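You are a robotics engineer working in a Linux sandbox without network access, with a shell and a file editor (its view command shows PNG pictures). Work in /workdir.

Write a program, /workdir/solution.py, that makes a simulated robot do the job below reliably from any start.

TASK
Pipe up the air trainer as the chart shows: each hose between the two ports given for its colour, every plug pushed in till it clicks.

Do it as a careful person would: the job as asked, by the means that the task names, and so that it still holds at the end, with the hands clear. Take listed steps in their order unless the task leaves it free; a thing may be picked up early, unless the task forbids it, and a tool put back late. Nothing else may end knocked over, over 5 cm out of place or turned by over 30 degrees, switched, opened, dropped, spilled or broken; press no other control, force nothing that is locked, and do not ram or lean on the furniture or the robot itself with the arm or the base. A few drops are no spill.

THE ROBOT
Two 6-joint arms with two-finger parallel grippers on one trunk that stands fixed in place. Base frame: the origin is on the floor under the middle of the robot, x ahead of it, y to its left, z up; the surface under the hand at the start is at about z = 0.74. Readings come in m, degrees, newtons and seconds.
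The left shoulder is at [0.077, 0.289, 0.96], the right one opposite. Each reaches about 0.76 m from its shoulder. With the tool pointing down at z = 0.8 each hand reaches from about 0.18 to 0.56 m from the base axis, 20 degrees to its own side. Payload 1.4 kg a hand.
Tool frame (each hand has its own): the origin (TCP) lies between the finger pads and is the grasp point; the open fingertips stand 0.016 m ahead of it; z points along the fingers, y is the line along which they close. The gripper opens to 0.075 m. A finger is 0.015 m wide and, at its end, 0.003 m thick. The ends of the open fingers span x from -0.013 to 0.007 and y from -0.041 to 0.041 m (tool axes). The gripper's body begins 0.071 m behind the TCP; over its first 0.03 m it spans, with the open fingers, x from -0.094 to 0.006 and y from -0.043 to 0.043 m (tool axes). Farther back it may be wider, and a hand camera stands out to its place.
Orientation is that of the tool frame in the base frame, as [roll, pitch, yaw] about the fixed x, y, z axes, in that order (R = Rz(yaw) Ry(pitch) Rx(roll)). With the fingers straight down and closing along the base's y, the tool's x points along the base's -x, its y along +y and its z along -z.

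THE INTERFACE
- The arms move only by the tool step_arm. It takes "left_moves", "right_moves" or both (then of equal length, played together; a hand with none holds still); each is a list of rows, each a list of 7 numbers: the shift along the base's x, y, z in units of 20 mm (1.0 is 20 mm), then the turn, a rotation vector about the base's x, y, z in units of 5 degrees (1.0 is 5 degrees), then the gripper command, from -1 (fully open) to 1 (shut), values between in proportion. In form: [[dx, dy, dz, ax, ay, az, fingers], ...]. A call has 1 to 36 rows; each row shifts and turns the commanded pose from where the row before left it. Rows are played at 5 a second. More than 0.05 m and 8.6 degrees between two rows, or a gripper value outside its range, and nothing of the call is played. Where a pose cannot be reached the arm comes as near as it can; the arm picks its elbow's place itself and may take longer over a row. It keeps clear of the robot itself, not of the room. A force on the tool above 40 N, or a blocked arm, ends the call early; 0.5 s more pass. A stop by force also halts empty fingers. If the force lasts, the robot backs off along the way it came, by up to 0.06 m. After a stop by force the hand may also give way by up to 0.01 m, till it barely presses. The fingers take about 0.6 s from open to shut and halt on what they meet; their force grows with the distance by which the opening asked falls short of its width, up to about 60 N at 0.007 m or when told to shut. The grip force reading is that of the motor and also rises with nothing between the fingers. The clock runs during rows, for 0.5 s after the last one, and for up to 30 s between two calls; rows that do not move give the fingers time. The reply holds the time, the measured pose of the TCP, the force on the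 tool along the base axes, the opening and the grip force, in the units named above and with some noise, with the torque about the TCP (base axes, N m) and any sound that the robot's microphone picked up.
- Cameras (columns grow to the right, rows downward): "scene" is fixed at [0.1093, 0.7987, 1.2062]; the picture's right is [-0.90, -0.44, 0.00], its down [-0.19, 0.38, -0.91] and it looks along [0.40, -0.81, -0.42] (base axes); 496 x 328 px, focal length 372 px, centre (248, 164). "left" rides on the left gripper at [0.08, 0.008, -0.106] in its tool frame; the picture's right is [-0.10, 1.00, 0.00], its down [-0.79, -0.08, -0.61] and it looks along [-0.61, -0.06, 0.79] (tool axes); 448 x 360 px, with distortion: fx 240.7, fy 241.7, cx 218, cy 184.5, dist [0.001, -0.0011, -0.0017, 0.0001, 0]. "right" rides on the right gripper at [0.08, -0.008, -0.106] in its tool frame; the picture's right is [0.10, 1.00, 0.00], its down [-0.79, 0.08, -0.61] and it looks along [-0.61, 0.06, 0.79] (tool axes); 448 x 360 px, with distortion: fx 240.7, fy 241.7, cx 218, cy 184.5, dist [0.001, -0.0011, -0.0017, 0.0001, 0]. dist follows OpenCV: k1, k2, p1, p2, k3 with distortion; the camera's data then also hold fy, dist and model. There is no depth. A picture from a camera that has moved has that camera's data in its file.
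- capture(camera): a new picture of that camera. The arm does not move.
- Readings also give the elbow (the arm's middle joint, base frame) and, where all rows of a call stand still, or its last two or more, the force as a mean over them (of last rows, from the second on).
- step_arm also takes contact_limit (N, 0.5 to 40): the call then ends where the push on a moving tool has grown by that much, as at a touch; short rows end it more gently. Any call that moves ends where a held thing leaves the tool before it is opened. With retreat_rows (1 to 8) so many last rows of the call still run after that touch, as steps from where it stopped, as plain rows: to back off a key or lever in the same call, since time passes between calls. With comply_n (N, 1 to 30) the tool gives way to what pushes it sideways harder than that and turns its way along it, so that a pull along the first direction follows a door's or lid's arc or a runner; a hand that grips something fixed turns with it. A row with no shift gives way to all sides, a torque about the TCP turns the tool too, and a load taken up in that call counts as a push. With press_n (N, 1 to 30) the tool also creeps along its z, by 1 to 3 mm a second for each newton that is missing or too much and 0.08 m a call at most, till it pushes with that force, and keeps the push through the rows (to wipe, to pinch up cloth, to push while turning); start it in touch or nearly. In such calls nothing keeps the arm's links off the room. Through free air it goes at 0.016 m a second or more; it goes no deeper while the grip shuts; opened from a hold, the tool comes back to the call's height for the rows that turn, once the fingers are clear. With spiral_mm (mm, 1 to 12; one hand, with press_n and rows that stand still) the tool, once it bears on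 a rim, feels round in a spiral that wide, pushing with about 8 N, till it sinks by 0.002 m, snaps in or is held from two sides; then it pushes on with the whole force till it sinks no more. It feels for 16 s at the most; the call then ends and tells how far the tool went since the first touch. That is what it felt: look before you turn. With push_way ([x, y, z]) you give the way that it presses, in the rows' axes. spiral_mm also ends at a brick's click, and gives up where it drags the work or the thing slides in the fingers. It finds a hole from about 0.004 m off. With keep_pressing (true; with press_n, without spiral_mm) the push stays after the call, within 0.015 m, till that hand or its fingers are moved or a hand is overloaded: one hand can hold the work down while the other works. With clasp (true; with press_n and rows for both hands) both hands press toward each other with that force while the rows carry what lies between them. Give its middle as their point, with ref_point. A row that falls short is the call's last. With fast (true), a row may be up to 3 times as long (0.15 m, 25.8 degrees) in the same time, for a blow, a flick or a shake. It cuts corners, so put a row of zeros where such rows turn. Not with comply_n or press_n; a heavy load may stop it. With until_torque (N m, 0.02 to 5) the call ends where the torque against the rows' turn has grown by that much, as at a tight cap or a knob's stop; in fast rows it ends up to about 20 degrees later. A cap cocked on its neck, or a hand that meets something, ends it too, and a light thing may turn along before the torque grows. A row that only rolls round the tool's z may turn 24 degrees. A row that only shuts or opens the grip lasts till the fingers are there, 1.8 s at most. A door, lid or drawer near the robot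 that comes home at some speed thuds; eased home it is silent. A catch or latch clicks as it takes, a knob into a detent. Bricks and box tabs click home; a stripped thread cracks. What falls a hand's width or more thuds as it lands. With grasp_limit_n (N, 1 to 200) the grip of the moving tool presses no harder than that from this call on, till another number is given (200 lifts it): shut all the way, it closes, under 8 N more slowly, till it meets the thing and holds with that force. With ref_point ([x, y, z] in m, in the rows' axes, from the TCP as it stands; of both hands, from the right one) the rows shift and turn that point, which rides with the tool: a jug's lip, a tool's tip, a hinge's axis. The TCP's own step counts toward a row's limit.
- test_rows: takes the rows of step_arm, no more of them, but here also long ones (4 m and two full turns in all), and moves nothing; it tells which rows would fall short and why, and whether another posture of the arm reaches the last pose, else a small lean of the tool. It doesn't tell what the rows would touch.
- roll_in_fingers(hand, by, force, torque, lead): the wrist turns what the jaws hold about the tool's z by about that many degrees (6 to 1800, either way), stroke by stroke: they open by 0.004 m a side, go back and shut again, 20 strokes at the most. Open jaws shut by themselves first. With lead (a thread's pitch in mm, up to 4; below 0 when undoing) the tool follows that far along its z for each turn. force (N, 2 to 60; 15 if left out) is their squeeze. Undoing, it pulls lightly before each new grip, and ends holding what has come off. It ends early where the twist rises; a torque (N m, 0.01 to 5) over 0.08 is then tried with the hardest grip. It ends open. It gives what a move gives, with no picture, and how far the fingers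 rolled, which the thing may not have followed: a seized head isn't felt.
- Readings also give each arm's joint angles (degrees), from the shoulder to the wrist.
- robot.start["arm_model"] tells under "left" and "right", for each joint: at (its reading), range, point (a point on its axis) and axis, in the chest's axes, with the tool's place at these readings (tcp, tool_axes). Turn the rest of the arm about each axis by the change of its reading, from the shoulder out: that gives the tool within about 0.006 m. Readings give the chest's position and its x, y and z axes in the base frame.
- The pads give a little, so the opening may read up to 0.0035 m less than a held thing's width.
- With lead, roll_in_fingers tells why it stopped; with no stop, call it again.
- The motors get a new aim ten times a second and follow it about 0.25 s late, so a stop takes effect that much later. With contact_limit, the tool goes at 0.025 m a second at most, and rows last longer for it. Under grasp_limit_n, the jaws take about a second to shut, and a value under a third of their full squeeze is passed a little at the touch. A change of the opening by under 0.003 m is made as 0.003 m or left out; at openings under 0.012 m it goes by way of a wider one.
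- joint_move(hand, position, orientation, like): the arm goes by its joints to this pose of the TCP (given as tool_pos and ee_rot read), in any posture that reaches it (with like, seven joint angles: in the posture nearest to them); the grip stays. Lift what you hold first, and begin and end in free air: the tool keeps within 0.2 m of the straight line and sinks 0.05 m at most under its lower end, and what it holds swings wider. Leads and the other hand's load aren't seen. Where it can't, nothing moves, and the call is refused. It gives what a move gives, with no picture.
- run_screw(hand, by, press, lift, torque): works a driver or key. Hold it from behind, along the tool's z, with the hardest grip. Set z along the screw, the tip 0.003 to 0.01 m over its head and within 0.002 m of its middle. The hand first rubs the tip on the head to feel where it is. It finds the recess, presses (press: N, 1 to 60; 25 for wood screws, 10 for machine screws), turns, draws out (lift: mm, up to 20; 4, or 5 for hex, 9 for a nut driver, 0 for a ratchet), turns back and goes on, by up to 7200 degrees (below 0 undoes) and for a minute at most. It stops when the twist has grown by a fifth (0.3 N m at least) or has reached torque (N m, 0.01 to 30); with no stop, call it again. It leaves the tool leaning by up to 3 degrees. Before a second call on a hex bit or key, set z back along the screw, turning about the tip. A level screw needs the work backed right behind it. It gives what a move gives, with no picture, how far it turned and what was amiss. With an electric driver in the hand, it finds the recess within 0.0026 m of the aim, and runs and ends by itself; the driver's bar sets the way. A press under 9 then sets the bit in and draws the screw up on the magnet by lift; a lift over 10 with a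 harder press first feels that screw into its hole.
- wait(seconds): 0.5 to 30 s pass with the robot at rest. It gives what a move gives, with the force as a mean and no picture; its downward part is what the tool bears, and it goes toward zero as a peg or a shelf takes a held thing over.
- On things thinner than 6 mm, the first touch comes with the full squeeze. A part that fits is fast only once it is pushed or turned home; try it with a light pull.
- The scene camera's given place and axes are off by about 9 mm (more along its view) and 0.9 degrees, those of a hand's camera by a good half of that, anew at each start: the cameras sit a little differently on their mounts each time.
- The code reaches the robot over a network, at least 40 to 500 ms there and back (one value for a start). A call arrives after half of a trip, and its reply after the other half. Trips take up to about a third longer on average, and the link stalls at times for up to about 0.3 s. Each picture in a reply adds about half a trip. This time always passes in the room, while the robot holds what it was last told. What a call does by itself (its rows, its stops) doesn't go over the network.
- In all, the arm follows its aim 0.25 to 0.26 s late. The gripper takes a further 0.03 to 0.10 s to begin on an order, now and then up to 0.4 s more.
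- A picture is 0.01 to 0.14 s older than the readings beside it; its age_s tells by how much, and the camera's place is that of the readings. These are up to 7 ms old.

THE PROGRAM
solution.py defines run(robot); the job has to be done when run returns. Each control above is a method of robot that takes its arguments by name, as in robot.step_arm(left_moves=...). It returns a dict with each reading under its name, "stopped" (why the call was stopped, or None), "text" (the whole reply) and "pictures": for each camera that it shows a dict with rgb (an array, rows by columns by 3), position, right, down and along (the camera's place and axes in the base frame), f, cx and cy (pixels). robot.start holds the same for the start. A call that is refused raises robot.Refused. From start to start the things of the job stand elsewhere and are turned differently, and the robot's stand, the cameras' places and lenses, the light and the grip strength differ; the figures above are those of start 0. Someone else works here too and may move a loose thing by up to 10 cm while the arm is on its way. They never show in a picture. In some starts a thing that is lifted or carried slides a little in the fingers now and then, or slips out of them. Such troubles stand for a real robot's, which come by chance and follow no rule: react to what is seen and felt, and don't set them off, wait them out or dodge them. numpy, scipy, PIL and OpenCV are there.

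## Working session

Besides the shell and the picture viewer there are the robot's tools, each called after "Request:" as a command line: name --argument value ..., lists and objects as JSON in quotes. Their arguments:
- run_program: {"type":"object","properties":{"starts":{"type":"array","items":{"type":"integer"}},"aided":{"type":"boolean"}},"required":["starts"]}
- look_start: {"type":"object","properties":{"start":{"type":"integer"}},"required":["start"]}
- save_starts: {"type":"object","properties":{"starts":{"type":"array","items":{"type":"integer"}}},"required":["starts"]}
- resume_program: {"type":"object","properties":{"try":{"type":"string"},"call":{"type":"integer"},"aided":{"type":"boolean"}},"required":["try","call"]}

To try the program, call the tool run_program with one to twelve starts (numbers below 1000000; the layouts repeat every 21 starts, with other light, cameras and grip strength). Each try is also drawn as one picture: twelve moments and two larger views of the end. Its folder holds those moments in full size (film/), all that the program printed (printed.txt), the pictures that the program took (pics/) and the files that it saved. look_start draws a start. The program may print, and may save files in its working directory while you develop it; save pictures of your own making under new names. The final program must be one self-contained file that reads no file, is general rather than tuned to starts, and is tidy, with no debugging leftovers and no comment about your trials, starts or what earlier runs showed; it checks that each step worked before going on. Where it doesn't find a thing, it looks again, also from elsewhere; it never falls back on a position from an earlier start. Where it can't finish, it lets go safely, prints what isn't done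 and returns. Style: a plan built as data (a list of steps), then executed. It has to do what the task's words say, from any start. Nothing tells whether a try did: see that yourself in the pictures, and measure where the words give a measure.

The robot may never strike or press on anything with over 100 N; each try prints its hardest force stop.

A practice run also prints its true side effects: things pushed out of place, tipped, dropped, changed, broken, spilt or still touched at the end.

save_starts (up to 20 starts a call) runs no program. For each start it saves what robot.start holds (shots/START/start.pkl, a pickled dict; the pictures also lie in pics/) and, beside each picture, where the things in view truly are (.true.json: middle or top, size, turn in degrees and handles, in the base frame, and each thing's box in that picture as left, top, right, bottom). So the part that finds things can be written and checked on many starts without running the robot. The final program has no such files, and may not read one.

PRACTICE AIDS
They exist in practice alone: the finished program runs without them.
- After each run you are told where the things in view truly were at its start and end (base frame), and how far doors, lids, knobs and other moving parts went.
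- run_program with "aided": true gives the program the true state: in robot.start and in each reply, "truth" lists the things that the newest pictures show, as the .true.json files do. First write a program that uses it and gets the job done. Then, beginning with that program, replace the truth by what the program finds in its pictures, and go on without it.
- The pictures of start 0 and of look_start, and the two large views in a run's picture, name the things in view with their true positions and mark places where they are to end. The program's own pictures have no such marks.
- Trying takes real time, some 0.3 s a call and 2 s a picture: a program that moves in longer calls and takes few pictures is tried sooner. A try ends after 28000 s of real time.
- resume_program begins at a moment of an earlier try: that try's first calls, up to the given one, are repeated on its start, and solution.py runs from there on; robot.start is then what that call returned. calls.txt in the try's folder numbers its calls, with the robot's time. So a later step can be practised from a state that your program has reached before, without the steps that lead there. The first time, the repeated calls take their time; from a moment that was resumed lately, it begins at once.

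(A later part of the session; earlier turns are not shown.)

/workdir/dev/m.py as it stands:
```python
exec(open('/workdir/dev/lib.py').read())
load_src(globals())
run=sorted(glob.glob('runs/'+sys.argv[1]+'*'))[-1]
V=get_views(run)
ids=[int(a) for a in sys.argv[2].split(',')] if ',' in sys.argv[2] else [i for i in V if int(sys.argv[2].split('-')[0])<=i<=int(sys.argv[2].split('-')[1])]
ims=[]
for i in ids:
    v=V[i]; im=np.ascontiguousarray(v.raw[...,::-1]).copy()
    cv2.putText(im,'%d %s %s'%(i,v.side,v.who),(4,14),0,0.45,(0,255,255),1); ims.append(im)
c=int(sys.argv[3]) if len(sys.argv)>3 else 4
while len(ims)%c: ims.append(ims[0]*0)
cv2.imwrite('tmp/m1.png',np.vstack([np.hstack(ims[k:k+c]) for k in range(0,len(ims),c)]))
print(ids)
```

```bash
cd /workdir && python3 dev/sum.py 031 | cut -c1-230 | grep -v '^ *$' | awk '/^== /{p=($2~/3001|3005|3008|3009|3011/)} p' | head -150
```

```text
== 031_start3001
941 1336s limit
 18 pick_up red: [29 58s FAULT whole red right] !30:heard: thud, thud 
   X 40 hand_over the hanging red plug is not to be seen
 41 pick_up red: L t23a54 R t16a54 |124 pl......T[2.9,-2.6,-3.2].p.p.p...T-8.7 |159 prp*p |169 pl..F[-3.0,-5.9,-5.7].p...F[-0.0,-3.4,-9.4].p...T[-6.7,-2.8,-4.4].p...F-9.5.p...T[1.6,2.7,-9.5].p...F-11.3.p...T[-4.8,-2.1,-7.0].p...F-
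   X 277 plug_in the red plug did not go into button OUT
 277 unplug red:.p.p.p.p.p.p.p.p. !312:at 40 N p. !314:heard: pop p.
   X 336 hand_over the hanging red plug is not to be seen
   X 349 hand_over the hanging red plug is not to be seen
   X 362 hand_over the hanging red plug is not to be seen
   X 378 hand_over the hanging red plug is not to be seen
    !379:! play ['right hand out of reach, approached as far as the arm 
   X 379 put_down an arm was stopped on its way
 387 pick_up blue: R t6a58 L t26a54 |472 pl.....T[1.8,2.6,-4.6].p...T-9.2 |500 prp*p |512 pl..T[-1.6,1.8,-3.0].p.p.p...T-9.6 |540 prp*p
 550 pick_up yellow: L t7a66 R t20a54 |617 pl...T[0.4,-0.3,-3.0].p...T-9.1 |641 prp*p |655 pl....T[0.4,-0.1,-3.4].p...T-8.3 |679 prp*p
 692 pick_up green:
   X 694 fetch the green plug does not lie as expected
 694 pick_up green: R t9a62 L t21a54 |759 pl...T[1.3,0.8,-2.3].p.p.p.p...T-8.5 |791 prp*p |803 pl...T[-0.9,1.0,-3.2].p...T-8.5 |826 prp*p
 838 pick_up red:
   X 879 hand_over the hanging red plug is not to be seen
   X 892 hand_over the hanging red plug is not to be seen
   X 905 hand_over the hanging red plug is not to be seen
   X 915 hand_over the hanging red plug is not to be seen
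   X 928 hand_over the hanging red plug is not to be seen
   X 941 hand_over the hanging red plug is not to be seen
    [941 1336s real 4587 MB 168]
== 031_start3005
342 488s limit
 18 pick_up red: L t19a54 R t13a54 |78 pl....T[0.7,0.2,-2.9].p...T-8.4 |102 prp*p |115 pl....T[0.3,-0.3,-4.0].p.p...T-8.9 |144 prp*p
 157 pick_up blue: R t5a54 L t19a66 |227 pl........T[1.7,2.3,-3.2].p.p.p...T-9.2 |265 prp*p [279 394s FAULT second blue left] |281 pl
   X 285 plug_in the blue plug is not in the fingers
 285 unplug blue:.p.p.p.p.p.p.p.p. !325:heard: pop p. !330:at 40 N 
   X 330 hand_over an arm was stopped on its way
    !331:at 40 N 
   X 331 hand_over an arm was stopped on its way
    !332:at 40 N 
   X 332 hand_over an arm was stopped on its way
    !333:at 40 N 
   X 333 hand_over an arm was stopped on its way
    !334:at 40 N 
   X 334 hand_over an arm was stopped on its way
    !335:at 40 N 
   X 335 put_down an arm was stopped on its way
    !336:at 40 N 
   X 336 put_down an arm was stopped on its way
    !337:at 40 N 
   X 337 put_down an arm was stopped on its way
    !338:at 43 N 
   X 338 put_down an arm was stopped on its way
    !339:at 43 N 
   X 339 put_down an arm was stopped on its way
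    !340:at 46 N 
   X 340 put_down an arm was stopped on its way
    !341:at 40 N 
   X 341 hand_over an arm was stopped on its way
    !342:at 40 N 
   X 342 hand_over an arm was stopped on its way
    [342 488s real 1936 MB 149]
== 031_start3008
 18 pick_up red: L t8a62 R t12a54 |72 pl..T[-0.1,0.6,-3.1].p...T-8.3 |93 prp*p |106 pl..T[-3.0,-2.8,-3.1].p.p...T-8.3 |129 prp*p
 142 pick_up blue: R t4a54 L t15a66 |212 pl.....T[-0.1,-0.5,-2.9].p...T-8.6 |236 prp*p |248 pl....T[-1.1,-1.6,-3.7].p...T-8.4 |271 prp*p
 285 pick_up yellow: L t10a62 R t21a54 |334 pl...T[-0.8,-2.0,-3.1].p...T-8.6 |355 prp*p |367 pl...T[-1.1,1.1,-3.6].p.p.p...T-9.4 |396 prp*p
 410 pick_up green: R t17a54 L t17a54 |459 pl [460 684s FAULT first green right]
   X 464 plug_in the green plug is not in the fingers
   X 475 hand_over the hanging green plug is not to be seen
   X 485 hand_over the hanging green plug is not to be seen
   X 498 hand_over the hanging green plug is not to be seen
   X 511 hand_over the hanging green plug is not to be seen
   X 521 hand_over the hanging green plug is not to be seen
 526 pick_up green:
   X 557 fetch the fingers met something above the table
 557 pick_up green:
   X 579 hand_over the hanging plug cannot be reached
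    !586:! play ['right hand out of reach, approached as far as the arm 
   X 586 hand_over an arm was stopped on its way
    !595:! play ['right hand out of reach, approached as far as the arm 
   X 595 hand_over an arm was stopped on its way
   X 607 hand_over the hanging plug cannot be reached
    !614:! play ['right hand out of reach, approached as far as the arm 
   X 614 hand_over an arm was stopped on its way
    [622 955s real 2993 MB 158]
== 031_start3009
 18 pick_up red: L t9a62 R t14a54 |71 pl...T[-0.1,1.0,-3.2].p...T-9.0 |92 prp*p |102 pl..T[-1.5,-1.7,-3.8].p.p.p...T-9.6 |130 prp*p
 144 pick_up blue: R t3a54 L t15a54 |224 pl [225 318s FAULT standby blue left] !226:heard: thud .....T[0.8,1.2,-3.2].p...T-8.3 |250 prp*p |264 pl
   X 264 plug_in the blue plug is not held ready
 265 unplug blue:.p.p.p.p.p. !293:heard: pop p. !298:at 40 N 
   X 298 hand_over an arm was stopped on its way
    !299:at 40 N 
   X 299 hand_over an arm was stopped on its way
    !300:at 40 N 
   X 300 hand_over an arm was stopped on its way
    !301:at 40 N 
   X 301 hand_over an arm was stopped on its way
    !302:at 40 N 
   X 302 hand_over an arm was stopped on its way
    !303:at 40 N 
   X 303 put_down an arm was stopped on its way
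    !304:at 40 N 
   X 304 put_down an arm was stopped on its way
    !305:at 49 N 
   X 305 put_down an arm was stopped on its way
 310 pick_up yellow: L t6a54 R t21a54 |364 pl....T[-0.2,-1.6,-4.4].p...T-9.1 |386 pr*p |396 pl....T[1.4,-0.4,-3.5].p...T-8.8 |421 prp*p
 434 pick_up green: R t15a58 L t21a54 |505 pl....T[0.1,-0.2,-3.4].p.p...T-8.2 |534 prp*p |547 pl...T[0.9,-0.0,-2.9].p...T-8.5 |568 prp*p
 580 pick_up blue: L t26a54 R t22a54 |667 pl....T[-0.4,-0.4,-3.3].p.p.p.p...T-10.9 |699 prp*p |713 pl......T[0.0,0.3,-1.0].p.p.p...T-9.7 |750 prp*p [764 1079s real 4020 MB 161]
== 031_start3011
744 1126s limit
 18 pick_up red: L t9a62 R t19a54 |73 pl......T[1.4,-1.5,-3.2].p.p...T-8.3 |103 prp*p |115 pl...T[-1.2,-1.1,-3.5].p.p...T-8.5 |141 prp*p
 153 pick_up blue: R t4a58 L t18a58 |215 pl.......T[0.9,1.4,-4.4].p...T-9.1 |246 prp*p |259 pl.....T[2.1,-1.1,-3.4].p.p...T-8.1 |291 prp*p
 304 pick_up yellow: L t6a54 R t23a54 |367 pl......T[0.4,0.3,-3.4].p...T-8.6 |396 prp*p |409 pl....T[1.0,-0.6,-4.0].p.p...T-8.5 |437 prp*p
 450 pick_up green: R t24a54 L t21a54 |497 pl....T[1.1,0.7,-2.5].p.p.p.p.F-7.8.p.p.p.p.p.p....T[2.7,4.5,-4.8].p...F-9.9.p...T[-4.8,-4.2,-3.2].p.p.p...T-8.2 |599 prpp*p |615 pl [617 939s FAULT hover green left]
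   X 621 plug_in the green plug is not in the fingers
 621 unplug green:.p.p.p.p.p.p.p.p.p.p. !666:at 40 N p. !668:! play [] stopped in row 15 (right hand): the arm was blocked; p. !670:heard: pop p. L t23
   X 703 hand_over the fingers missed the hanging green plug
    L t21
   X 733 hand_over the fingers missed the hanging green plug
    !734:! play ['left hand out of reach, approached as far as the arm  
   X 734 hand_over an arm was stopped on its way
    !735:! play ['left hand out of reach, approached as far as the arm  
   X 735 hand_over an arm was stopped on its way
    !736:! play ['left hand out of reach, approached as far as the arm  
   X 736 hand_over an arm was stopped on its way
    !737:! play ['left hand out of reach, approached as far as the arm  
   X 737 put_down an arm was stopped on its way
    !738:! play ['left hand out of reach, approached as far as the arm  
   X 738 put_down an arm was stopped on its way
    !739:! play ['left hand out of reach, approached as far as the arm  
   X 739 put_down an arm was stopped on its way
    !740:! play ['left hand out of reach, approached as far as the arm  
   X 740 put_down an arm was stopped on its way
    !741:! play ['left hand out of reach, approached as far as the arm  
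   X 741 put_down an arm was stopped on its way
    !742:! play ['left hand out of reach, approached as far as the arm  
   X 742 put_down an arm was stopped on its way
    !743:! play ['left hand out of reach, approached as far as the arm  
   X 743 put_down an arm was stopped on its way
    !744:! play ['left hand out of reach, approached as far as the arm  
   X 744 put_down an arm was stopped on its way
    [744 1126s real 3723 MB 164]
```

```bash
cd /workdir && awk '$1>=277 && $1<=380' runs/031_start3001/trace.txt | grep -v "     push\|sight\|< push\|tip_offset" | cut -c1-220 | head -50; python3 dev/m.py 031_start3001 312-380 4
```

```text
277 379s < put_down  = None  <580 70 812 t0> <422 48 752 t68>
277 379s X plug_in the red plug did not go into button OUT  <580 70 812 t0> <422 48 752 t68>
277 379s > fetch red
277 379s > unplug red main valve PILOT
285 388s < straddle [left red main valve PILOT] = P(583 70 788 az0 el0)  <581 70 812 t2> <420 31 755 t58>
286 390s < close_on [left] = True L(584 71 813 t0 a26 g14.0) <580 70 812 t2> <421 29 756 t56>
286 390s < seize [left red main valve PILOT] = P(583 70 788 az0 el0) L(584 71 813 t0 a26 g14.0) <580 70 812 t2> <421 29 756 t56>
312 420s    ! play [] stopped in row 10 (left hand): the force on the tool passed its limit at 40 N (the readings are from after the stop); the commanded pose is now the me
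314 423s    ! play ['heard: pop'] 
316 424s < pull_out [left main valve PILOT] = True L(604 61 876 t3 a26 g14.0) <599 60 875 t0> <550 11 768 t74>
317 426s < unplug  = None L(601 62 875 t3 a26 g14.0) <598 61 875 t0> <550 11 768 t74>
317 426s < fetch  = None L(601 62 875 t3 a26 g14.0) <598 61 875 t0> <550 11 768 t74>
317 426s > hand_over red
321 439s > take_hanging right red
332 451s < at_rest [right red] =  L(422 -23 1142 t88 a26 g14.0) <418 -26 1143 t89> <427 -40 948 t48>
336 455s < at_rest [right red] =  L(422 -23 1142 t88 a26 g14.0) <418 -25 1144 t89> <427 -40 949 t48>
336 455s X take_hanging the hanging red plug is not to be seen L(422 -23 1142 t88 a26 g14.0) <418 -25 1144 t89> <427 -40 949 t48>
336 455s X hand_over the hanging red plug is not to be seen L(422 -23 1142 t88 a26 g14.0) <418 -25 1144 t89> <427 -40 949 t48>
336 455s > hand_over red
338 460s > take_hanging right red
345 468s < at_rest [right red] =  L(414 -34 1144 t89 a26 g14.0) <410 -36 1146 t89> <415 -52 951 t48>
349 473s < at_rest [right red] =  L(414 -34 1144 t89 a26 g14.0) <410 -36 1146 t89> <415 -52 951 t48>
349 473s X take_hanging the hanging red plug is not to be seen L(414 -34 1144 t89 a26 g14.0) <410 -36 1146 t89> <415 -52 951 t48>
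349 473s X hand_over the hanging red plug is not to be seen L(414 -34 1144 t89 a26 g14.0) <410 -36 1146 t89> <415 -52 951 t48>
349 473s > hand_over red
351 478s > take_hanging right red
358 486s < at_rest [right red] =  L(401 -46 1150 t90 a26 g14.0) <398 -49 1152 t90> <399 -59 958 t54>
362 490s < at_rest [right red] =  L(401 -46 1150 t90 a26 g14.0) <398 -49 1152 t90> <393 -64 957 t51>
362 490s X take_hanging the hanging red plug is not to be seen L(401 -46 1150 t90 a26 g14.0) <398 -49 1152 t90> <393 -64 957 t51>
362 490s X hand_over the hanging red plug is not to be seen L(401 -46 1150 t90 a26 g14.0) <398 -49 1152 t90> <393 -64 957 t51>
362 490s > hand_over red
364 497s > take_hanging right red
374 508s < at_rest [right red] =  L(422 -23 1143 t89 a26 g14.0) <419 -24 1145 t89> <427 -38 950 t52>
378 512s < at_rest [right red] =  L(421 -23 1143 t89 a26 g14.0) <419 -24 1145 t89> <428 -38 951 t52>
378 512s X take_hanging the hanging red plug is not to be seen L(421 -23 1143 t89 a26 g14.0) <419 -24 1145 t89> <428 -38 951 t52>
378 512s X hand_over the hanging red plug is not to be seen L(421 -23 1143 t89 a26 g14.0) <419 -24 1145 t89> <428 -38 951 t52>
378 512s > put_down
379 514s    ! play ['right hand out of reach, approached as far as the arm can: row 2 (row 2: the arm would meet the other arm; short by 0.029 m and 4.0 degrees)'] 
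379 514s X put_down an arm was stopped on its way L(421 -23 1143 t89 a26 g14.0) <419 -24 1145 t89> <428 -38 951 t52>
379 514s > put_down
[313, 316, 324, 326, 329, 332, 334, 336, 340, 342, 345, 347, 349, 353, 355, 358, 360, 362, 366, 368, 371, 374, 376, 378]
```

View /workdir/tmp/m1.png

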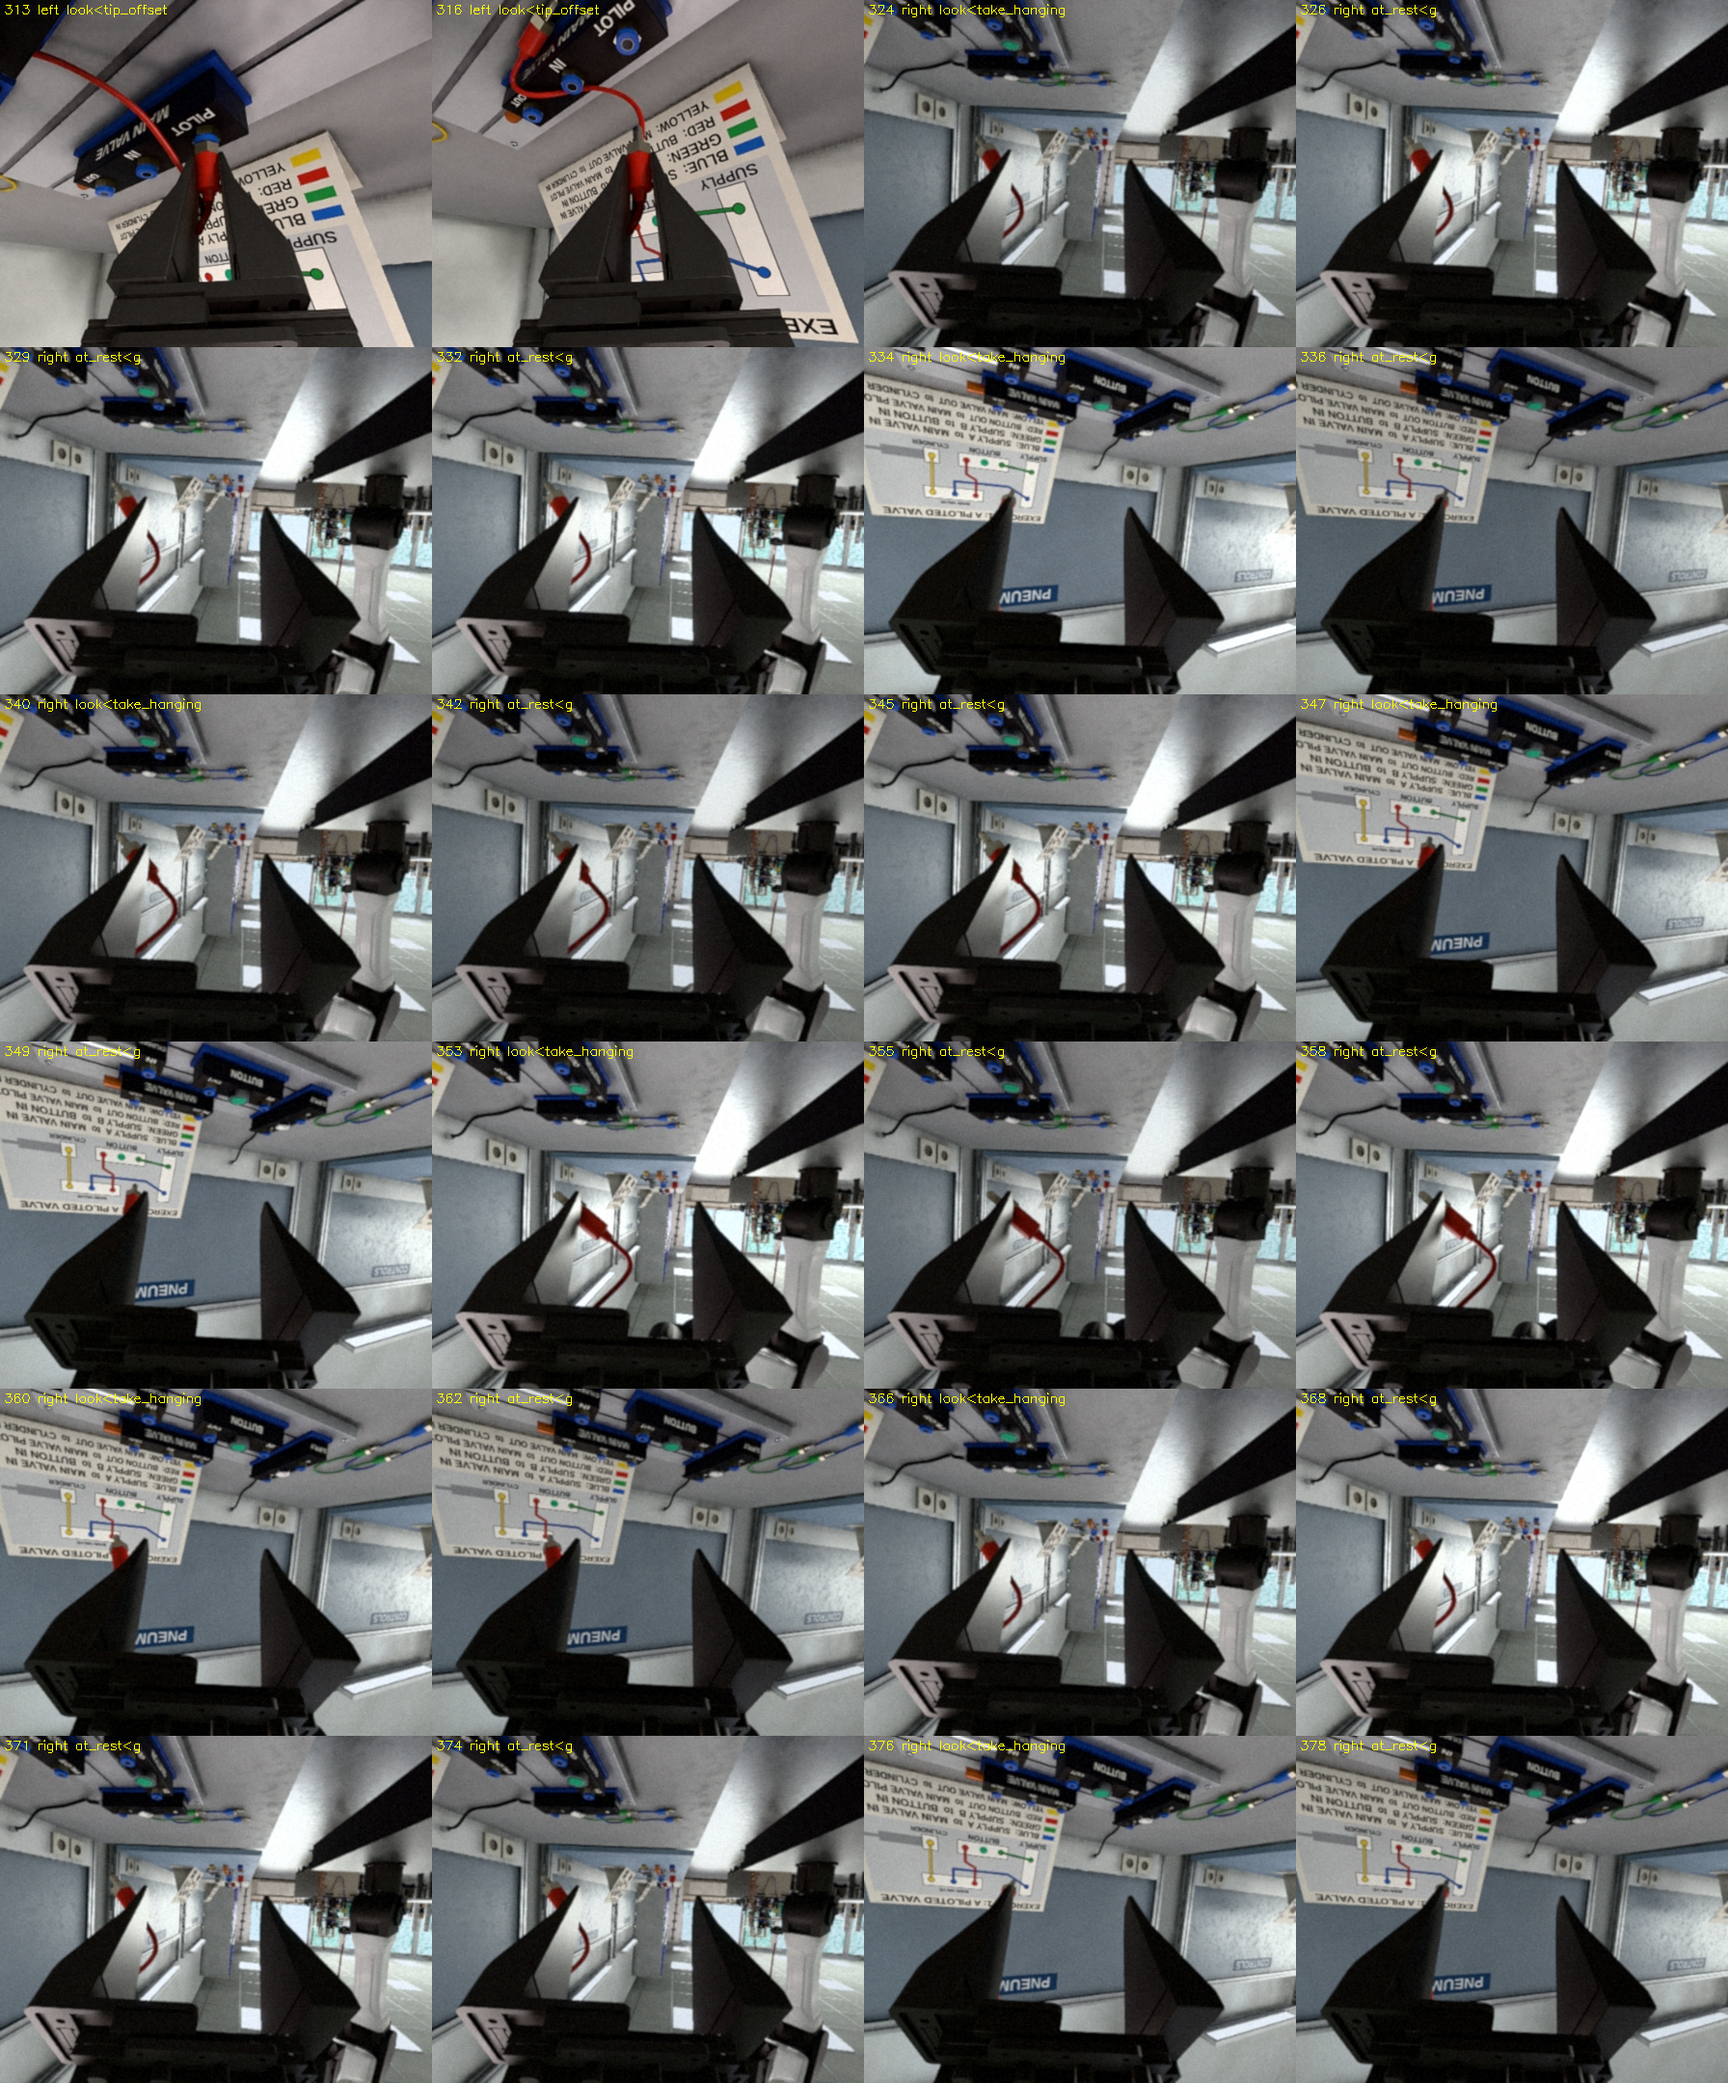

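```bash
cd /workdir && ls runs/031_start3005/film; awk '$1>=279 && $1<=335' runs/031_start3005/trace.txt | grep -v "     push\|sight\|< push\|tip_offset" | cut -c1-200 | head -24; echo; awk '$1>=264 && $1<=312' runs/031_start3009/trace.txt | grep -v "     push\|sight\|< push\|tip_offset\|> hand_over\|> put" | cut -c1-200 | head -34; python3 - <<'EOF'
import cv2,glob,numpy as np
f=sorted(glob.glob('/workdir/runs/031_start3005/film/*'))
print(f[-3:])
ims=[cv2.imread(x) for x in f[-2:]]; print([i.shape for i in ims])
h=min(i.shape[0] for i in ims)
cv2.imwrite('/workdir/tmp/m1.png',np.hstack([i[:h] for i in ims]))
EOF
```

```text
00_0s.png
01_26s.png
02_57s.png
03_85s.png
04_109s.png
05_140s.png
06_166s.png
07_210s.png
08_267s.png
09_331s.png
10_412s.png
11_489s.png
279 394s < press_home  = None L(555 178 895 t1 a66 g13.0) <580 -35 812 t2> <551 178 898 t2>
279 394s FAULT second blue left
281 396s > plug_in blue supply A
281 396s < approach [left supply A] = -40 L(556 178 896 t0 a66 g0.0) <580 -35 812 t1> <585 232 757 t53>
285 403s X line_up the blue plug is not in the fingers  <580 -35 812 t1> <580 236 754 t61>
285 403s X plug_in the blue plug is not in the fingers  <580 -35 812 t1> <580 236 754 t61>
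285 403s > fetch blue
285 403s > unplug blue main valve IN
298 420s < straddle [right blue main valve IN] = P(582 -36 787 az0 el0)  <580 -35 812 t0> <580 236 754 t61>
299 421s < close_on [right] = True R(582 -36 812 t0 a30 g14.0) <580 -35 812 t0> <580 236 754 t61>
299 421s < seize [right blue main valve IN] = P(582 -36 787 az0 el0) R(582 -36 812 t0 a30 g14.0) <580 -35 812 t0> <580 236 754 t61>
325 453s    ! play ['heard: pop'] 
327 454s < pull_out [right main valve IN] = True R(596 -21 869 t2 a30 g14.0) <594 -19 869 t0> <579 236 754 t61>
328 456s < unplug  = None R(593 -22 869 t1 a30 g14.0) <592 -21 868 t1> <579 236 754 t61>
328 456s < fetch  = None R(593 -22 869 t1 a30 g14.0) <592 -21 868 t1> <579 236 754 t61>
328 456s > hand_over blue
330 461s    ! play [] stopped in row 18 (right hand): the force on the tool passed its limit at 40 N (the readings are from after the stop); the commanded pose is now the m
330 461s X hand_over an arm was stopped on its way R(556 -10 917 t10 a30 g14.0) <555 -5 916 t8> <577 236 755 t60>
330 461s > hand_over blue
331 464s    ! play [] stopped in row 10 (right hand): the force on the tool passed its limit at 40 N (the readings are from after the stop); the commanded pose is now the m
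331 464s X hand_over an arm was stopped on its way R(544 -9 915 t13 a30 g14.0) <543 -4 912 t12> <574 238 750 t72>
331 464s > hand_over blue
332 466s    ! play [] stopped in row 9 (right hand): the force on the tool passed its limit at 40 N (the readings are from after the stop); the commanded pose is now the me
332 466s X hand_over an arm was stopped on its way R(539 -8 913 t16 a30 g14.0) <539 -6 911 t15> <574 238 750 t72>

264 370s < press_home  = None  <580 -35 812 t1> <524 232 761 t38>
264 370s > plug_in blue supply A
264 370s X plug_in the blue plug is not held ready  <580 -35 812 t1> <524 232 761 t38>
265 371s > fetch blue
265 371s > unplug blue main valve IN
275 384s < straddle [right blue main valve IN] = P(583 -34 788 az0 el0)  <580 -35 812 t0> <523 232 761 t39>
276 385s < close_on [right] = True R(584 -34 813 t0 a30 g13.9) <580 -35 812 t0> <554 239 757 t52>
276 385s < seize [right blue main valve IN] = P(583 -34 788 az0 el0) R(584 -34 813 t0 a30 g13.9) <580 -35 812 t0> <554 239 757 t52>
293 403s    ! play ['heard: pop'] 
295 404s < pull_out [right main valve IN] = True R(604 -18 867 t2 a30 g12.9) <579 -30 839 t6> <549 234 759 t46>
296 406s < unplug  = None R(597 -22 862 t0 a30 g12.9) <585 -27 860 t3> <549 234 759 t46>
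296 406s < fetch  = None R(597 -22 862 t0 a30 g12.9) <585 -27 860 t3> <549 234 759 t46>
298 412s    ! play [] stopped in row 21 (right hand): the force on the tool passed its limit at 40 N (the readings are from after the stop); the commanded pose is now the m
298 412s X hand_over an arm was stopped on its way R(552 -4 944 t14 a30 g12.9) <548 -6 941 t11> <545 233 760 t42>
299 415s    ! play [] stopped in row 11 (right hand): the force on the tool passed its limit at 40 N (the readings are from after the stop); the commanded pose is now the m
299 415s X hand_over an arm was stopped on its way R(537 -4 940 t18 a30 g12.9) <535 -8 938 t16> <540 232 761 t38>
300 418s    ! play [] stopped in row 9 (right hand): the force on the tool passed its limit at 40 N (the readings are from after the stop); the commanded pose is now the me
300 418s X hand_over an arm was stopped on its way R(531 -4 938 t21 a30 g12.9) <529 -8 936 t19> <521 236 756 t55>
301 421s    ! play [] stopped in row 10 (right hand): the force on the tool passed its limit at 40 N (the readings are from after the stop); the commanded pose is now the m
301 421s X hand_over an arm was stopped on its way R(526 -6 936 t23 a30 g13.3) <526 -11 934 t22> <521 236 756 t55>
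302 423s    ! play [] stopped in row 8 (right hand): the force on the tool passed its limit at 40 N (the readings are from after the stop); the commanded pose is now the me
302 423s X hand_over an arm was stopped on its way R(521 -7 934 t27 a30 g13.3) <521 -12 931 t27> <521 236 756 t55>
303 426s    ! play [] stopped in row 14 (right hand): the force on the tool passed its limit at 40 N (the readings are from after the stop); the commanded pose is now the m
303 426s X put_down an arm was stopped on its way R(497 1 919 t21 a30 g13.3) <497 -4 917 t20> <520 237 755 t58>
304 428s    ! play [] stopped in row 10 (right hand): the force on the tool passed its limit at 40 N (the readings are from after the stop); the commanded pose is now the m
304 428s X put_down an arm was stopped on its way R(488 11 912 t19 a30 g12.9) <487 6 910 t17> <519 237 755 t58>
305 431s    ! play [] stopped in row 10 (right hand): the force on the tool passed its limit at 49 N (the readings are from after the stop); the commanded pose is now the m
305 431s X put_down an arm was stopped on its way R(452 20 902 t11 a30 g12.9) <448 17 902 t10> <519 237 755 t58>
310 441s < put_down  = None  <404 38 747 t90> <517 238 754 t62>
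310 441s > fetch yellow
310 441s > pick_up yellow
['/workdir/runs/031_start3005/film/09_331s.png', '/workdir/runs/031_start3005/film/10_412s.png', '/workdir/runs/031_start3005/film/11_489s.png']
[(400, 640, 3), (400, 640, 3)]
```

View /workdir/tmp/m1.png

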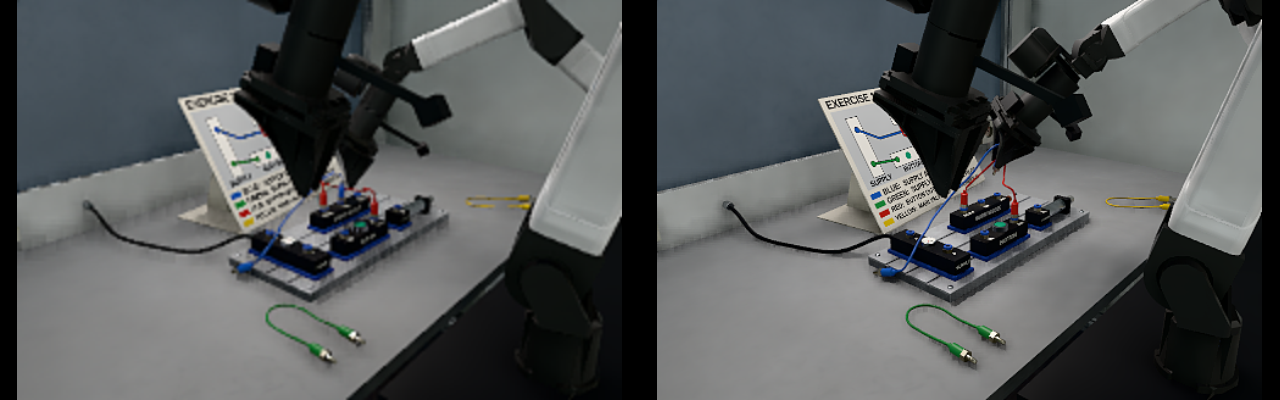

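```bash
cd /workdir && awk '$1>=80 && $1<=235' runs/031_start3001/trace.txt | grep "close_on\|side_grasp\|tip_offset\|line_up\|feel_in\|sink\|at_rest" | cut -c1-190 | sed -n '1,12p;30,75p'; echo; awk '$1>=485 && $1<=600' runs/031_start3011/trace.txt | grep "close_on\|side_grasp\|tip_offset\|line_up\|feel_in\|sink" | cut -c1-200 | sed 's/L([^)]*)//' | head -48
```

```text
81 139s < at_rest [left red] =  R(425 15 1152 t97 a69 g12.8) <358 -1 888 t22> <430 12 1149 t97>
88 147s < at_rest [left red] =  R(425 15 1153 t97 a69 g12.8) <358 -1 888 t22> <430 11 1149 t97>
88 147s < side_grasp [left] = [P(353 -2 864 az13 el23) P(367 9 896 az-111 el65)] R(425 15 1153 t97 a69 g12.8) <358 -1 888 t22> <430 11 1149 t97>
93 154s < at_rest [left red] =  R(425 15 1153 t97 a69 g12.8) <358 -1 888 t22> <431 11 1149 t97>
96 158s < close_on [left] = True L(363 0 887 t23 a54 g13.8) R(425 15 1153 t97 a69 g12.8) <358 2 887 t22> <431 11 1148 t97>
104 172s < at_rest [right red] =  L(370 30 1094 t15 a54 g13.6) <363 30 1094 t12> <359 24 891 t19>
108 177s < at_rest [right red] =  L(371 30 1094 t15 a54 g13.6) <363 30 1094 t12> <368 10 891 t21>
108 177s < side_grasp [right] = [P(367 3 869 az160 el16) P(353 -1 904 az46 el59)] L(371 30 1094 t15 a54 g13.6) <363 30 1094 t12> <368 10 891 t21>
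119 189s < at_rest [right red] =  L(371 30 1094 t15 a54 g13.6) <364 30 1094 t12> <365 15 892 t20>
123 194s < close_on [right] = True L(371 30 1094 t15 a54 g13.6) R(361 4 890 t16 a54 g12.8) <364 30 1094 t12> <367 14 892 t21>
129 202s < line_up [left red] = None L(581 73 835 t0 a54 g13.6) R(570 -80 902 t1 a54 g12.8) <577 74 835 t3> <578 -72 904 t11>
132 205s < line_up [left red] = None L(580 75 830 t0 a54 g13.6) R(570 -80 902 t1 a54 g12.8) <575 75 830 t4> <578 -72 904 t11>
176 267s < tip_offset [right button OUT] = [-2.4, -2.7, 2.2] R(475 43 829 t0 a54 g12.8) <580 70 812 t1> <483 51 830 t12>
178 271s < tip_offset [right button OUT] = [-3.0, -5.9, -5.7] R(475 41 821 t1 a54 g12.8) <580 70 812 t1> <483 48 822 t11>
178 271s < feel_in [right button OUT] = False R(475 41 821 t1 a54 g12.8) <580 70 812 t1> <483 48 822 t11>
179 271s < tip_offset [right button OUT] = [-2.5, -5.6, -5.9] R(475 41 821 t1 a54 g12.8) <580 70 812 t1> <483 48 822 t11>
182 275s < tip_offset [right button OUT] = [3.0, 0.7, 5.1] R(482 47 834 t1 a54 g12.8) <580 70 812 t1> <488 54 833 t12>
186 279s < line_up [right red] = None R(480 46 835 t0 a54 g12.8) <580 70 812 t1> <487 55 837 t12>
189 282s < line_up [right red] = None R(479 47 829 t0 a54 g12.6) <580 70 812 t1> <486 54 830 t11>
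190 282s < tip_offset [right button OUT] = [1.2, 0.4, 2.3] R(479 47 829 t0 a54 g12.6) <580 70 812 t1> <486 54 830 t11>
192 286s < tip_offset [right button OUT] = [-0.0, -3.4, -9.4] R(478 43 817 t2 a54 g12.6) <580 70 812 t1> <486 51 818 t10>
192 286s < feel_in [right button OUT] = False R(478 43 817 t2 a54 g12.6) <580 70 812 t1> <486 51 818 t10>
193 286s < tip_offset [right button OUT] = [0.4, -3.1, -9.0] R(478 43 818 t2 a54 g12.6) <580 70 812 t1> <486 51 818 t10>
196 290s < tip_offset [right button OUT] = [9.0, -0.3, 3.3] R(488 46 831 t0 a54 g12.6) <580 70 812 t1> <494 53 831 t11>
201 295s < line_up [right red] = None R(473 41 838 t1 a54 g12.6) <580 70 812 t0> <481 48 839 t12>
205 299s < line_up [right red] = None R(472 41 829 t0 a54 g12.6) <580 70 812 t0> <479 49 831 t11>
206 299s < tip_offset [right button OUT] = [-5.5, -5.0, 3.7] R(472 41 830 t0 a54 g12.6) <580 70 812 t0> <479 49 831 t11>
208 303s < tip_offset [right button OUT] = [-6.7, -2.8, -4.4] R(471 43 822 t0 a54 g12.8) <580 70 812 t0> <478 51 823 t11>
208 303s < feel_in [right button OUT] = True R(471 43 822 t0 a54 g12.8) <580 70 812 t0> <478 51 823 t11>
209 303s < tip_offset [right button OUT] = [-6.8, -2.9, -4.4] R(471 43 822 t0 a54 g12.8) <580 70 812 t0> <478 51 823 t11>
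212 308s < tip_offset [right button OUT] = [-6.0, -2.8, -9.0] R(472 43 818 t0 a54 g12.8) <580 70 812 t0> <479 51 819 t12>
214 309s < tip_offset [right button OUT] = [-12.2, 2.6, -10.1] R(465 49 817 t0 a54 g12.8) <580 70 812 t0> <473 56 818 t12>
216 311s < tip_offset [right button OUT] = [-8.6, -1.0, -9.5] R(470 44 817 t2 a54 g12.8) <580 70 812 t0> <477 52 818 t13>
217 312s < sink [right button OUT] = False R(468 47 817 t1 a54 g12.8) <580 70 812 t0> <477 53 818 t12>
218 312s < tip_offset [right button OUT] = [-8.6, -0.9, -9.8] R(469 45 817 t1 a54 g12.8) <580 70 812 t0> <477 53 818 t12>
221 315s < tip_offset [right button OUT] = [-0.5, 6.6, 2.3] R(478 53 830 t1 a54 g12.8) <580 70 812 t0> <484 60 830 t13>
226 320s < line_up [right red] = None R(484 49 835 t0 a54 g12.8) <580 70 812 t0> <491 57 837 t12>
230 324s < line_up [right red] = None R(485 51 832 t1 a54 g12.8) <580 70 812 t0> <492 60 833 t13>
231 324s < tip_offset [right button OUT] = [6.9, 6.0, 5.3] R(485 51 832 t1 a54 g12.8) <580 70 812 t0> <492 60 833 t13>
233 328s < tip_offset [right button OUT] = [1.6, 2.7, -9.5] R(480 49 817 t2 a54 g12.8) <580 70 812 t0> <487 57 818 t11>
233 328s < feel_in [right button OUT] = True R(480 49 817 t2 a54 g12.8) <580 70 812 t0> <487 57 818 t11>
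234 328s < tip_offset [right button OUT] = [2.1, 3.2, -9.0] R(480 49 818 t2 a54 g12.8) <580 70 812 t0> <488 57 819 t11>

488 760s < side_grasp [left] = [P(390 -18 859 az104 el21) P(383 1 890 az-57 el74)] R(361 -27 1075 t16 a54 g12.9) <384 -9 883 t19> <361 -27 1072 t11>
496 770s < close_on [left] = True  R(361 -27 1075 t16 a54 g12.9) <385 -8 883 t20> <361 -26 1073 t11>
502 779s < line_up [right green] = None  R(474 131 834 t0 a54 g12.9) <467 264 900 t2> <473 131 832 t5>
505 782s < line_up [right green] = None  R(474 132 830 t0 a54 g12.9) <467 264 900 t2> <473 132 829 t5>
506 782s < tip_offset [right button IN] = [-2.6, -4.0, 3.7]  R(474 132 830 t0 a54 g12.9) <467 264 900 t2> <473 132 830 t5>
508 786s < tip_offset [right button IN] = [-1.5, -0.9, 1.0]  R(476 134 827 t0 a54 g12.9) <467 264 900 t2> <474 135 827 t5>
510 791s < tip_offset [right button IN] = [0.9, 0.5, -1.2]  R(478 135 826 t1 a54 g12.9) <467 264 900 t2> <476 136 825 t4>
512 795s < tip_offset [right button IN] = [1.1, 0.7, -2.5]  R(478 136 824 t0 a54 g12.9) <467 264 900 t2> <477 136 823 t5>
512 795s < feel_in [right button IN] = True  R(478 136 824 t0 a54 g12.9) <467 264 900 t2> <477 136 823 t5>
513 795s < tip_offset [right button IN] = [1.1, 0.7, -2.5]  R(478 136 824 t0 a54 g12.9) <467 264 900 t2> <477 136 823 t5>
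516 800s < tip_offset [right button IN] = [0.9, 0.5, -5.9]  R(478 135 821 t1 a54 g12.9) <467 264 900 t2> <476 136 820 t5>
519 805s < tip_offset [right button IN] = [-1.2, -1.3, -5.8]  R(477 135 821 t4 a54 g12.9) <467 264 899 t2> <476 136 820 t4>
522 809s < tip_offset [right button IN] = [-0.7, -0.6, -7.9]  R(475 133 819 t5 a54 g12.9) <471 265 901 t1> <474 134 818 t4>
525 814s < tip_offset [right button IN] = [-3.9, -3.5, -7.8]  R(476 134 819 t8 a54 g12.9) <470 265 901 t1> <476 135 818 t2>
525 814s < sink [right button IN] = False  R(476 134 819 t8 a54 g12.9) <470 265 901 t1> <476 135 818 t2>
526 814s < tip_offset [right button IN] = [-4.0, -3.4, -7.8]  R(476 134 819 t8 a54 g12.9) <470 265 901 t1> <476 135 818 t2>
529 818s < tip_offset [right button IN] = [-4.0, -3.5, -7.7]  R(476 134 819 t8 a54 g12.9) <471 265 901 t1> <476 135 818 t3>
532 822s < tip_offset [right button IN] = [-4.1, -3.6, -7.6]  R(476 134 819 t8 a54 g12.9) <471 265 900 t1> <476 136 818 t3>
535 826s < tip_offset [right button IN] = [-4.1, -3.6, -7.6]  R(476 134 819 t9 a54 g12.9) <471 265 900 t1> <476 136 818 t3>
538 830s < tip_offset [right button IN] = [-4.2, -3.6, -7.5]  R(476 134 819 t9 a54 g12.9) <471 265 900 t1> <476 136 818 t3>
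541 835s < tip_offset [right button IN] = [-4.2, -3.6, -4.7]  R(476 134 822 t9 a54 g12.9) <471 265 900 t1> <476 136 821 t3>
544 840s < tip_offset [right button IN] = [32.4, 36.4, 67.5]  R(514 176 895 t7 a54 g12.9) <471 265 901 t1> <512 175 890 t3>
549 846s < line_up [right green] = None  R(479 137 838 t1 a54 g12.9) <471 265 901 t1> <479 140 840 t8>
553 850s < line_up [right green] = None  R(478 136 830 t0 a54 g12.9) <471 265 901 t1> <479 138 831 t7>
554 850s < tip_offset [right button IN] = [1.5, 0.6, 4.4]  R(479 136 831 t0 a54 g12.9) <471 265 901 t1> <479 138 831 t7>
556 855s < tip_offset [right button IN] = [2.9, 3.8, -2.8]  R(480 139 824 t0 a54 g12.9) <471 265 901 t1> <480 141 824 t8>
558 859s < tip_offset [right button IN] = [2.7, 4.5, -4.8]  R(480 140 822 t0 a54 g12.9) <470 265 901 t1> <480 142 822 t7>
558 859s < feel_in [right button IN] = True  R(480 140 822 t0 a54 g12.9) <470 265 901 t1> <480 142 822 t7>
559 859s < tip_offset [right button IN] = [2.7, 4.5, -4.8]  R(480 140 822 t0 a54 g12.9) <470 265 901 t1> <480 142 822 t7>
562 864s < tip_offset [right button IN] = [3.8, 4.4, -9.8]  R(481 140 817 t1 a54 g12.9) <470 265 901 t1> <481 142 817 t7>
564 866s < tip_offset [right button IN] = [-3.5, 11.0, -9.8]  R(474 147 817 t1 a54 g12.9) <470 265 901 t1> <474 149 817 t7>
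566 868s < tip_offset [right button IN] = [2.9, 5.4, -9.9]  R(481 140 817 t1 a54 g12.9) <470 265 901 t1> <480 142 817 t8>
567 869s < sink [right button IN] = False  R(476 145 818 t0 a54 g12.9) <470 265 901 t1> <479 144 818 t8>
568 869s < tip_offset [right button IN] = [0.4, 7.1, -9.8]  R(478 142 817 t0 a54 g12.9) <470 265 901 t1> <478 144 817 t7>
571 872s < tip_offset [right button IN] = [3.3, 18.0, 7.1]  R(482 155 836 t0 a54 g12.9) <470 265 901 t1> <481 155 834 t7>
576 878s < line_up [right green] = None  R(471 130 836 t0 a54 g12.9) <470 265 901 t1> <469 133 837 t8>
580 882s < line_up [right green] = None  R(472 131 831 t0 a54 g12.9) <470 265 901 t1> <471 133 832 t8>
581 882s < tip_offset [right button IN] = [-5.7, -3.7, 5.2]  R(472 131 832 t1 a54 g12.9) <470 265 901 t1> <471 133 832 t8>
583 887s < tip_offset [right button IN] = [-4.8, -4.2, -3.2]  R(472 131 824 t0 a54 g12.9) <470 265 901 t1> <473 133 824 t7>
583 887s < feel_in [right button IN] = True  R(472 131 824 t0 a54 g12.9) <470 265 901 t1> <473 133 824 t7>
584 887s < tip_offset [right button IN] = [-4.8, -4.2, -3.2]  R(472 131 824 t0 a54 g12.9) <470 265 901 t1> <473 133 824 t7>
587 891s < tip_offset [right button IN] = [-4.8, -4.0, -5.0]  R(472 131 822 t1 a54 g12.9) <470 265 901 t1> <472 133 822 t8>
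590 896s < tip_offset [right button IN] = [-4.6, -4.1, -7.9]  R(474 132 819 t3 a54 g12.9) <470 265 900 t1> <474 134 819 t4>
593 900s < tip_offset [right button IN] = [-0.7, -0.6, -8.2]  R(475 134 818 t5 a54 g12.9) <470 265 900 t1> <474 134 819 t4>
595 902s < tip_offset [right button IN] = [-0.6, -0.7, -8.2]  R(474 134 818 t6 a54 g12.9) <470 265 900 t1> <473 134 819 t5>
597 904s < tip_offset [right button IN] = [-0.7, -0.6, -8.2]  R(475 132 819 t6 a54 g12.9) <470 265 900 t1> <474 134 819 t4>
598 905s < sink [right button IN] = True  R(472 136 819 t6 a54 g12.9) <470 265 900 t1> <474 134 819 t4>
```

```bash
cd /workdir && cat > tmp/t1.py <<'EOF'
import pickle,sys
for run,col,a,b in (('031_start3001','red',98,122),('029_start2123','blue',174,200)):
    log=pickle.load(open('/workdir/runs/%s/log.pkl'%run,'rb')); print(run)
    for i in range(a,b):
        n,kw,r=log[i]
        t=[tuple(round(c*1e3) for c in x['centre']) for x in r.get('truth') or [] if x['name']==col+' hose plug' and x['centre'][2]<1]
        print(' ',i,n,r.get('t'),r['text'][:60].replace('\n','|') if n=='capture' else '',t)
EOF
python3 tmp/t1.py
```

```text
031_start3001
  98 step_arm 165.9  [(375, -7, 877)]
  99 step_arm 167.9  [(354, 32, 891)]
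  100 step_arm 169.1  [(370, 5, 891)]
  101 step_arm 170.5  [(357, 27, 891)]
  102 capture None taken [(360, 22, 891)]
  103 wait 172.1  [(358, 25, 891)]
  104 capture None taken [(359, 24, 891)]
  105 step_arm 174.8  [(367, 13, 891)]
  106 capture None taken [(368, 10, 891)]
  107 wait 176.6  [(368, 11, 891)]
  108 capture None taken [(368, 10, 891)]
  109 step_arm 178.9  [(365, 16, 891)]
  110 step_arm 180.3  [(363, 18, 891)]
  111 capture None taken [(363, 18, 891)]
  112 wait 181.9  [(363, 18, 891)]
  113 capture None taken [(363, 18, 891)]
  114 wait 184.2  [(365, 15, 891)]
  115 wait 185.2  [(364, 16, 891)]
  116 capture None taken [(364, 16, 891)]
  117 wait 187.5  [(365, 15, 891)]
  118 wait 188.6  [(365, 15, 892)]
  119 capture None taken [(365, 15, 892)]
  120 step_arm 190.3  [(365, 15, 892)]
  121 step_arm 191.3  [(365, 15, 892)]
029_start2123
  174 step_arm 267.2  [(382, 1, 872)]
  175 joint_move 268.0  [(347, -22, 873)]
  176 capture None taken [(356, -16, 872)]
  177 wait 269.7  [(386, 2, 872)]
  178 capture None taken [(381, -2, 872)]
  179 wait 271.9  [(384, 1, 872)]
  180 wait 273.0  [(383, 0, 872)]
  181 capture None taken [(381, -1, 872)]
  182 step_arm 275.6  [(362, -13, 872)]
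  183 capture None taken [(356, -17, 872)]
  184 wait 277.5  [(372, -8, 872)]
  185 capture None taken [(373, -7, 872)]
  186 wait 279.8  [(368, -10, 872)]
  187 wait 280.9  [(367, -11, 872)]
  188 capture None taken [(368, -10, 872)]
  189 wait 283.1  [(366, -11, 872)]
  190 wait 284.2  [(366, -11, 872)]
  191 capture None taken [(366, -11, 872)]
  192 step_arm 286.6  [(366, -11, 872)]
  193 step_arm 288.1  [(366, -11, 872)]
  194 capture None taken [(366, -11, 872)]
  195 wait 289.8  [(366, -11, 872)]
  196 capture None taken [(366, -11, 872)]
  197 wait 292.1  [(366, -11, 872)]
  198 wait 293.2  [(366, -11, 872)]
  199 capture None taken [(366, -11, 872)]
```

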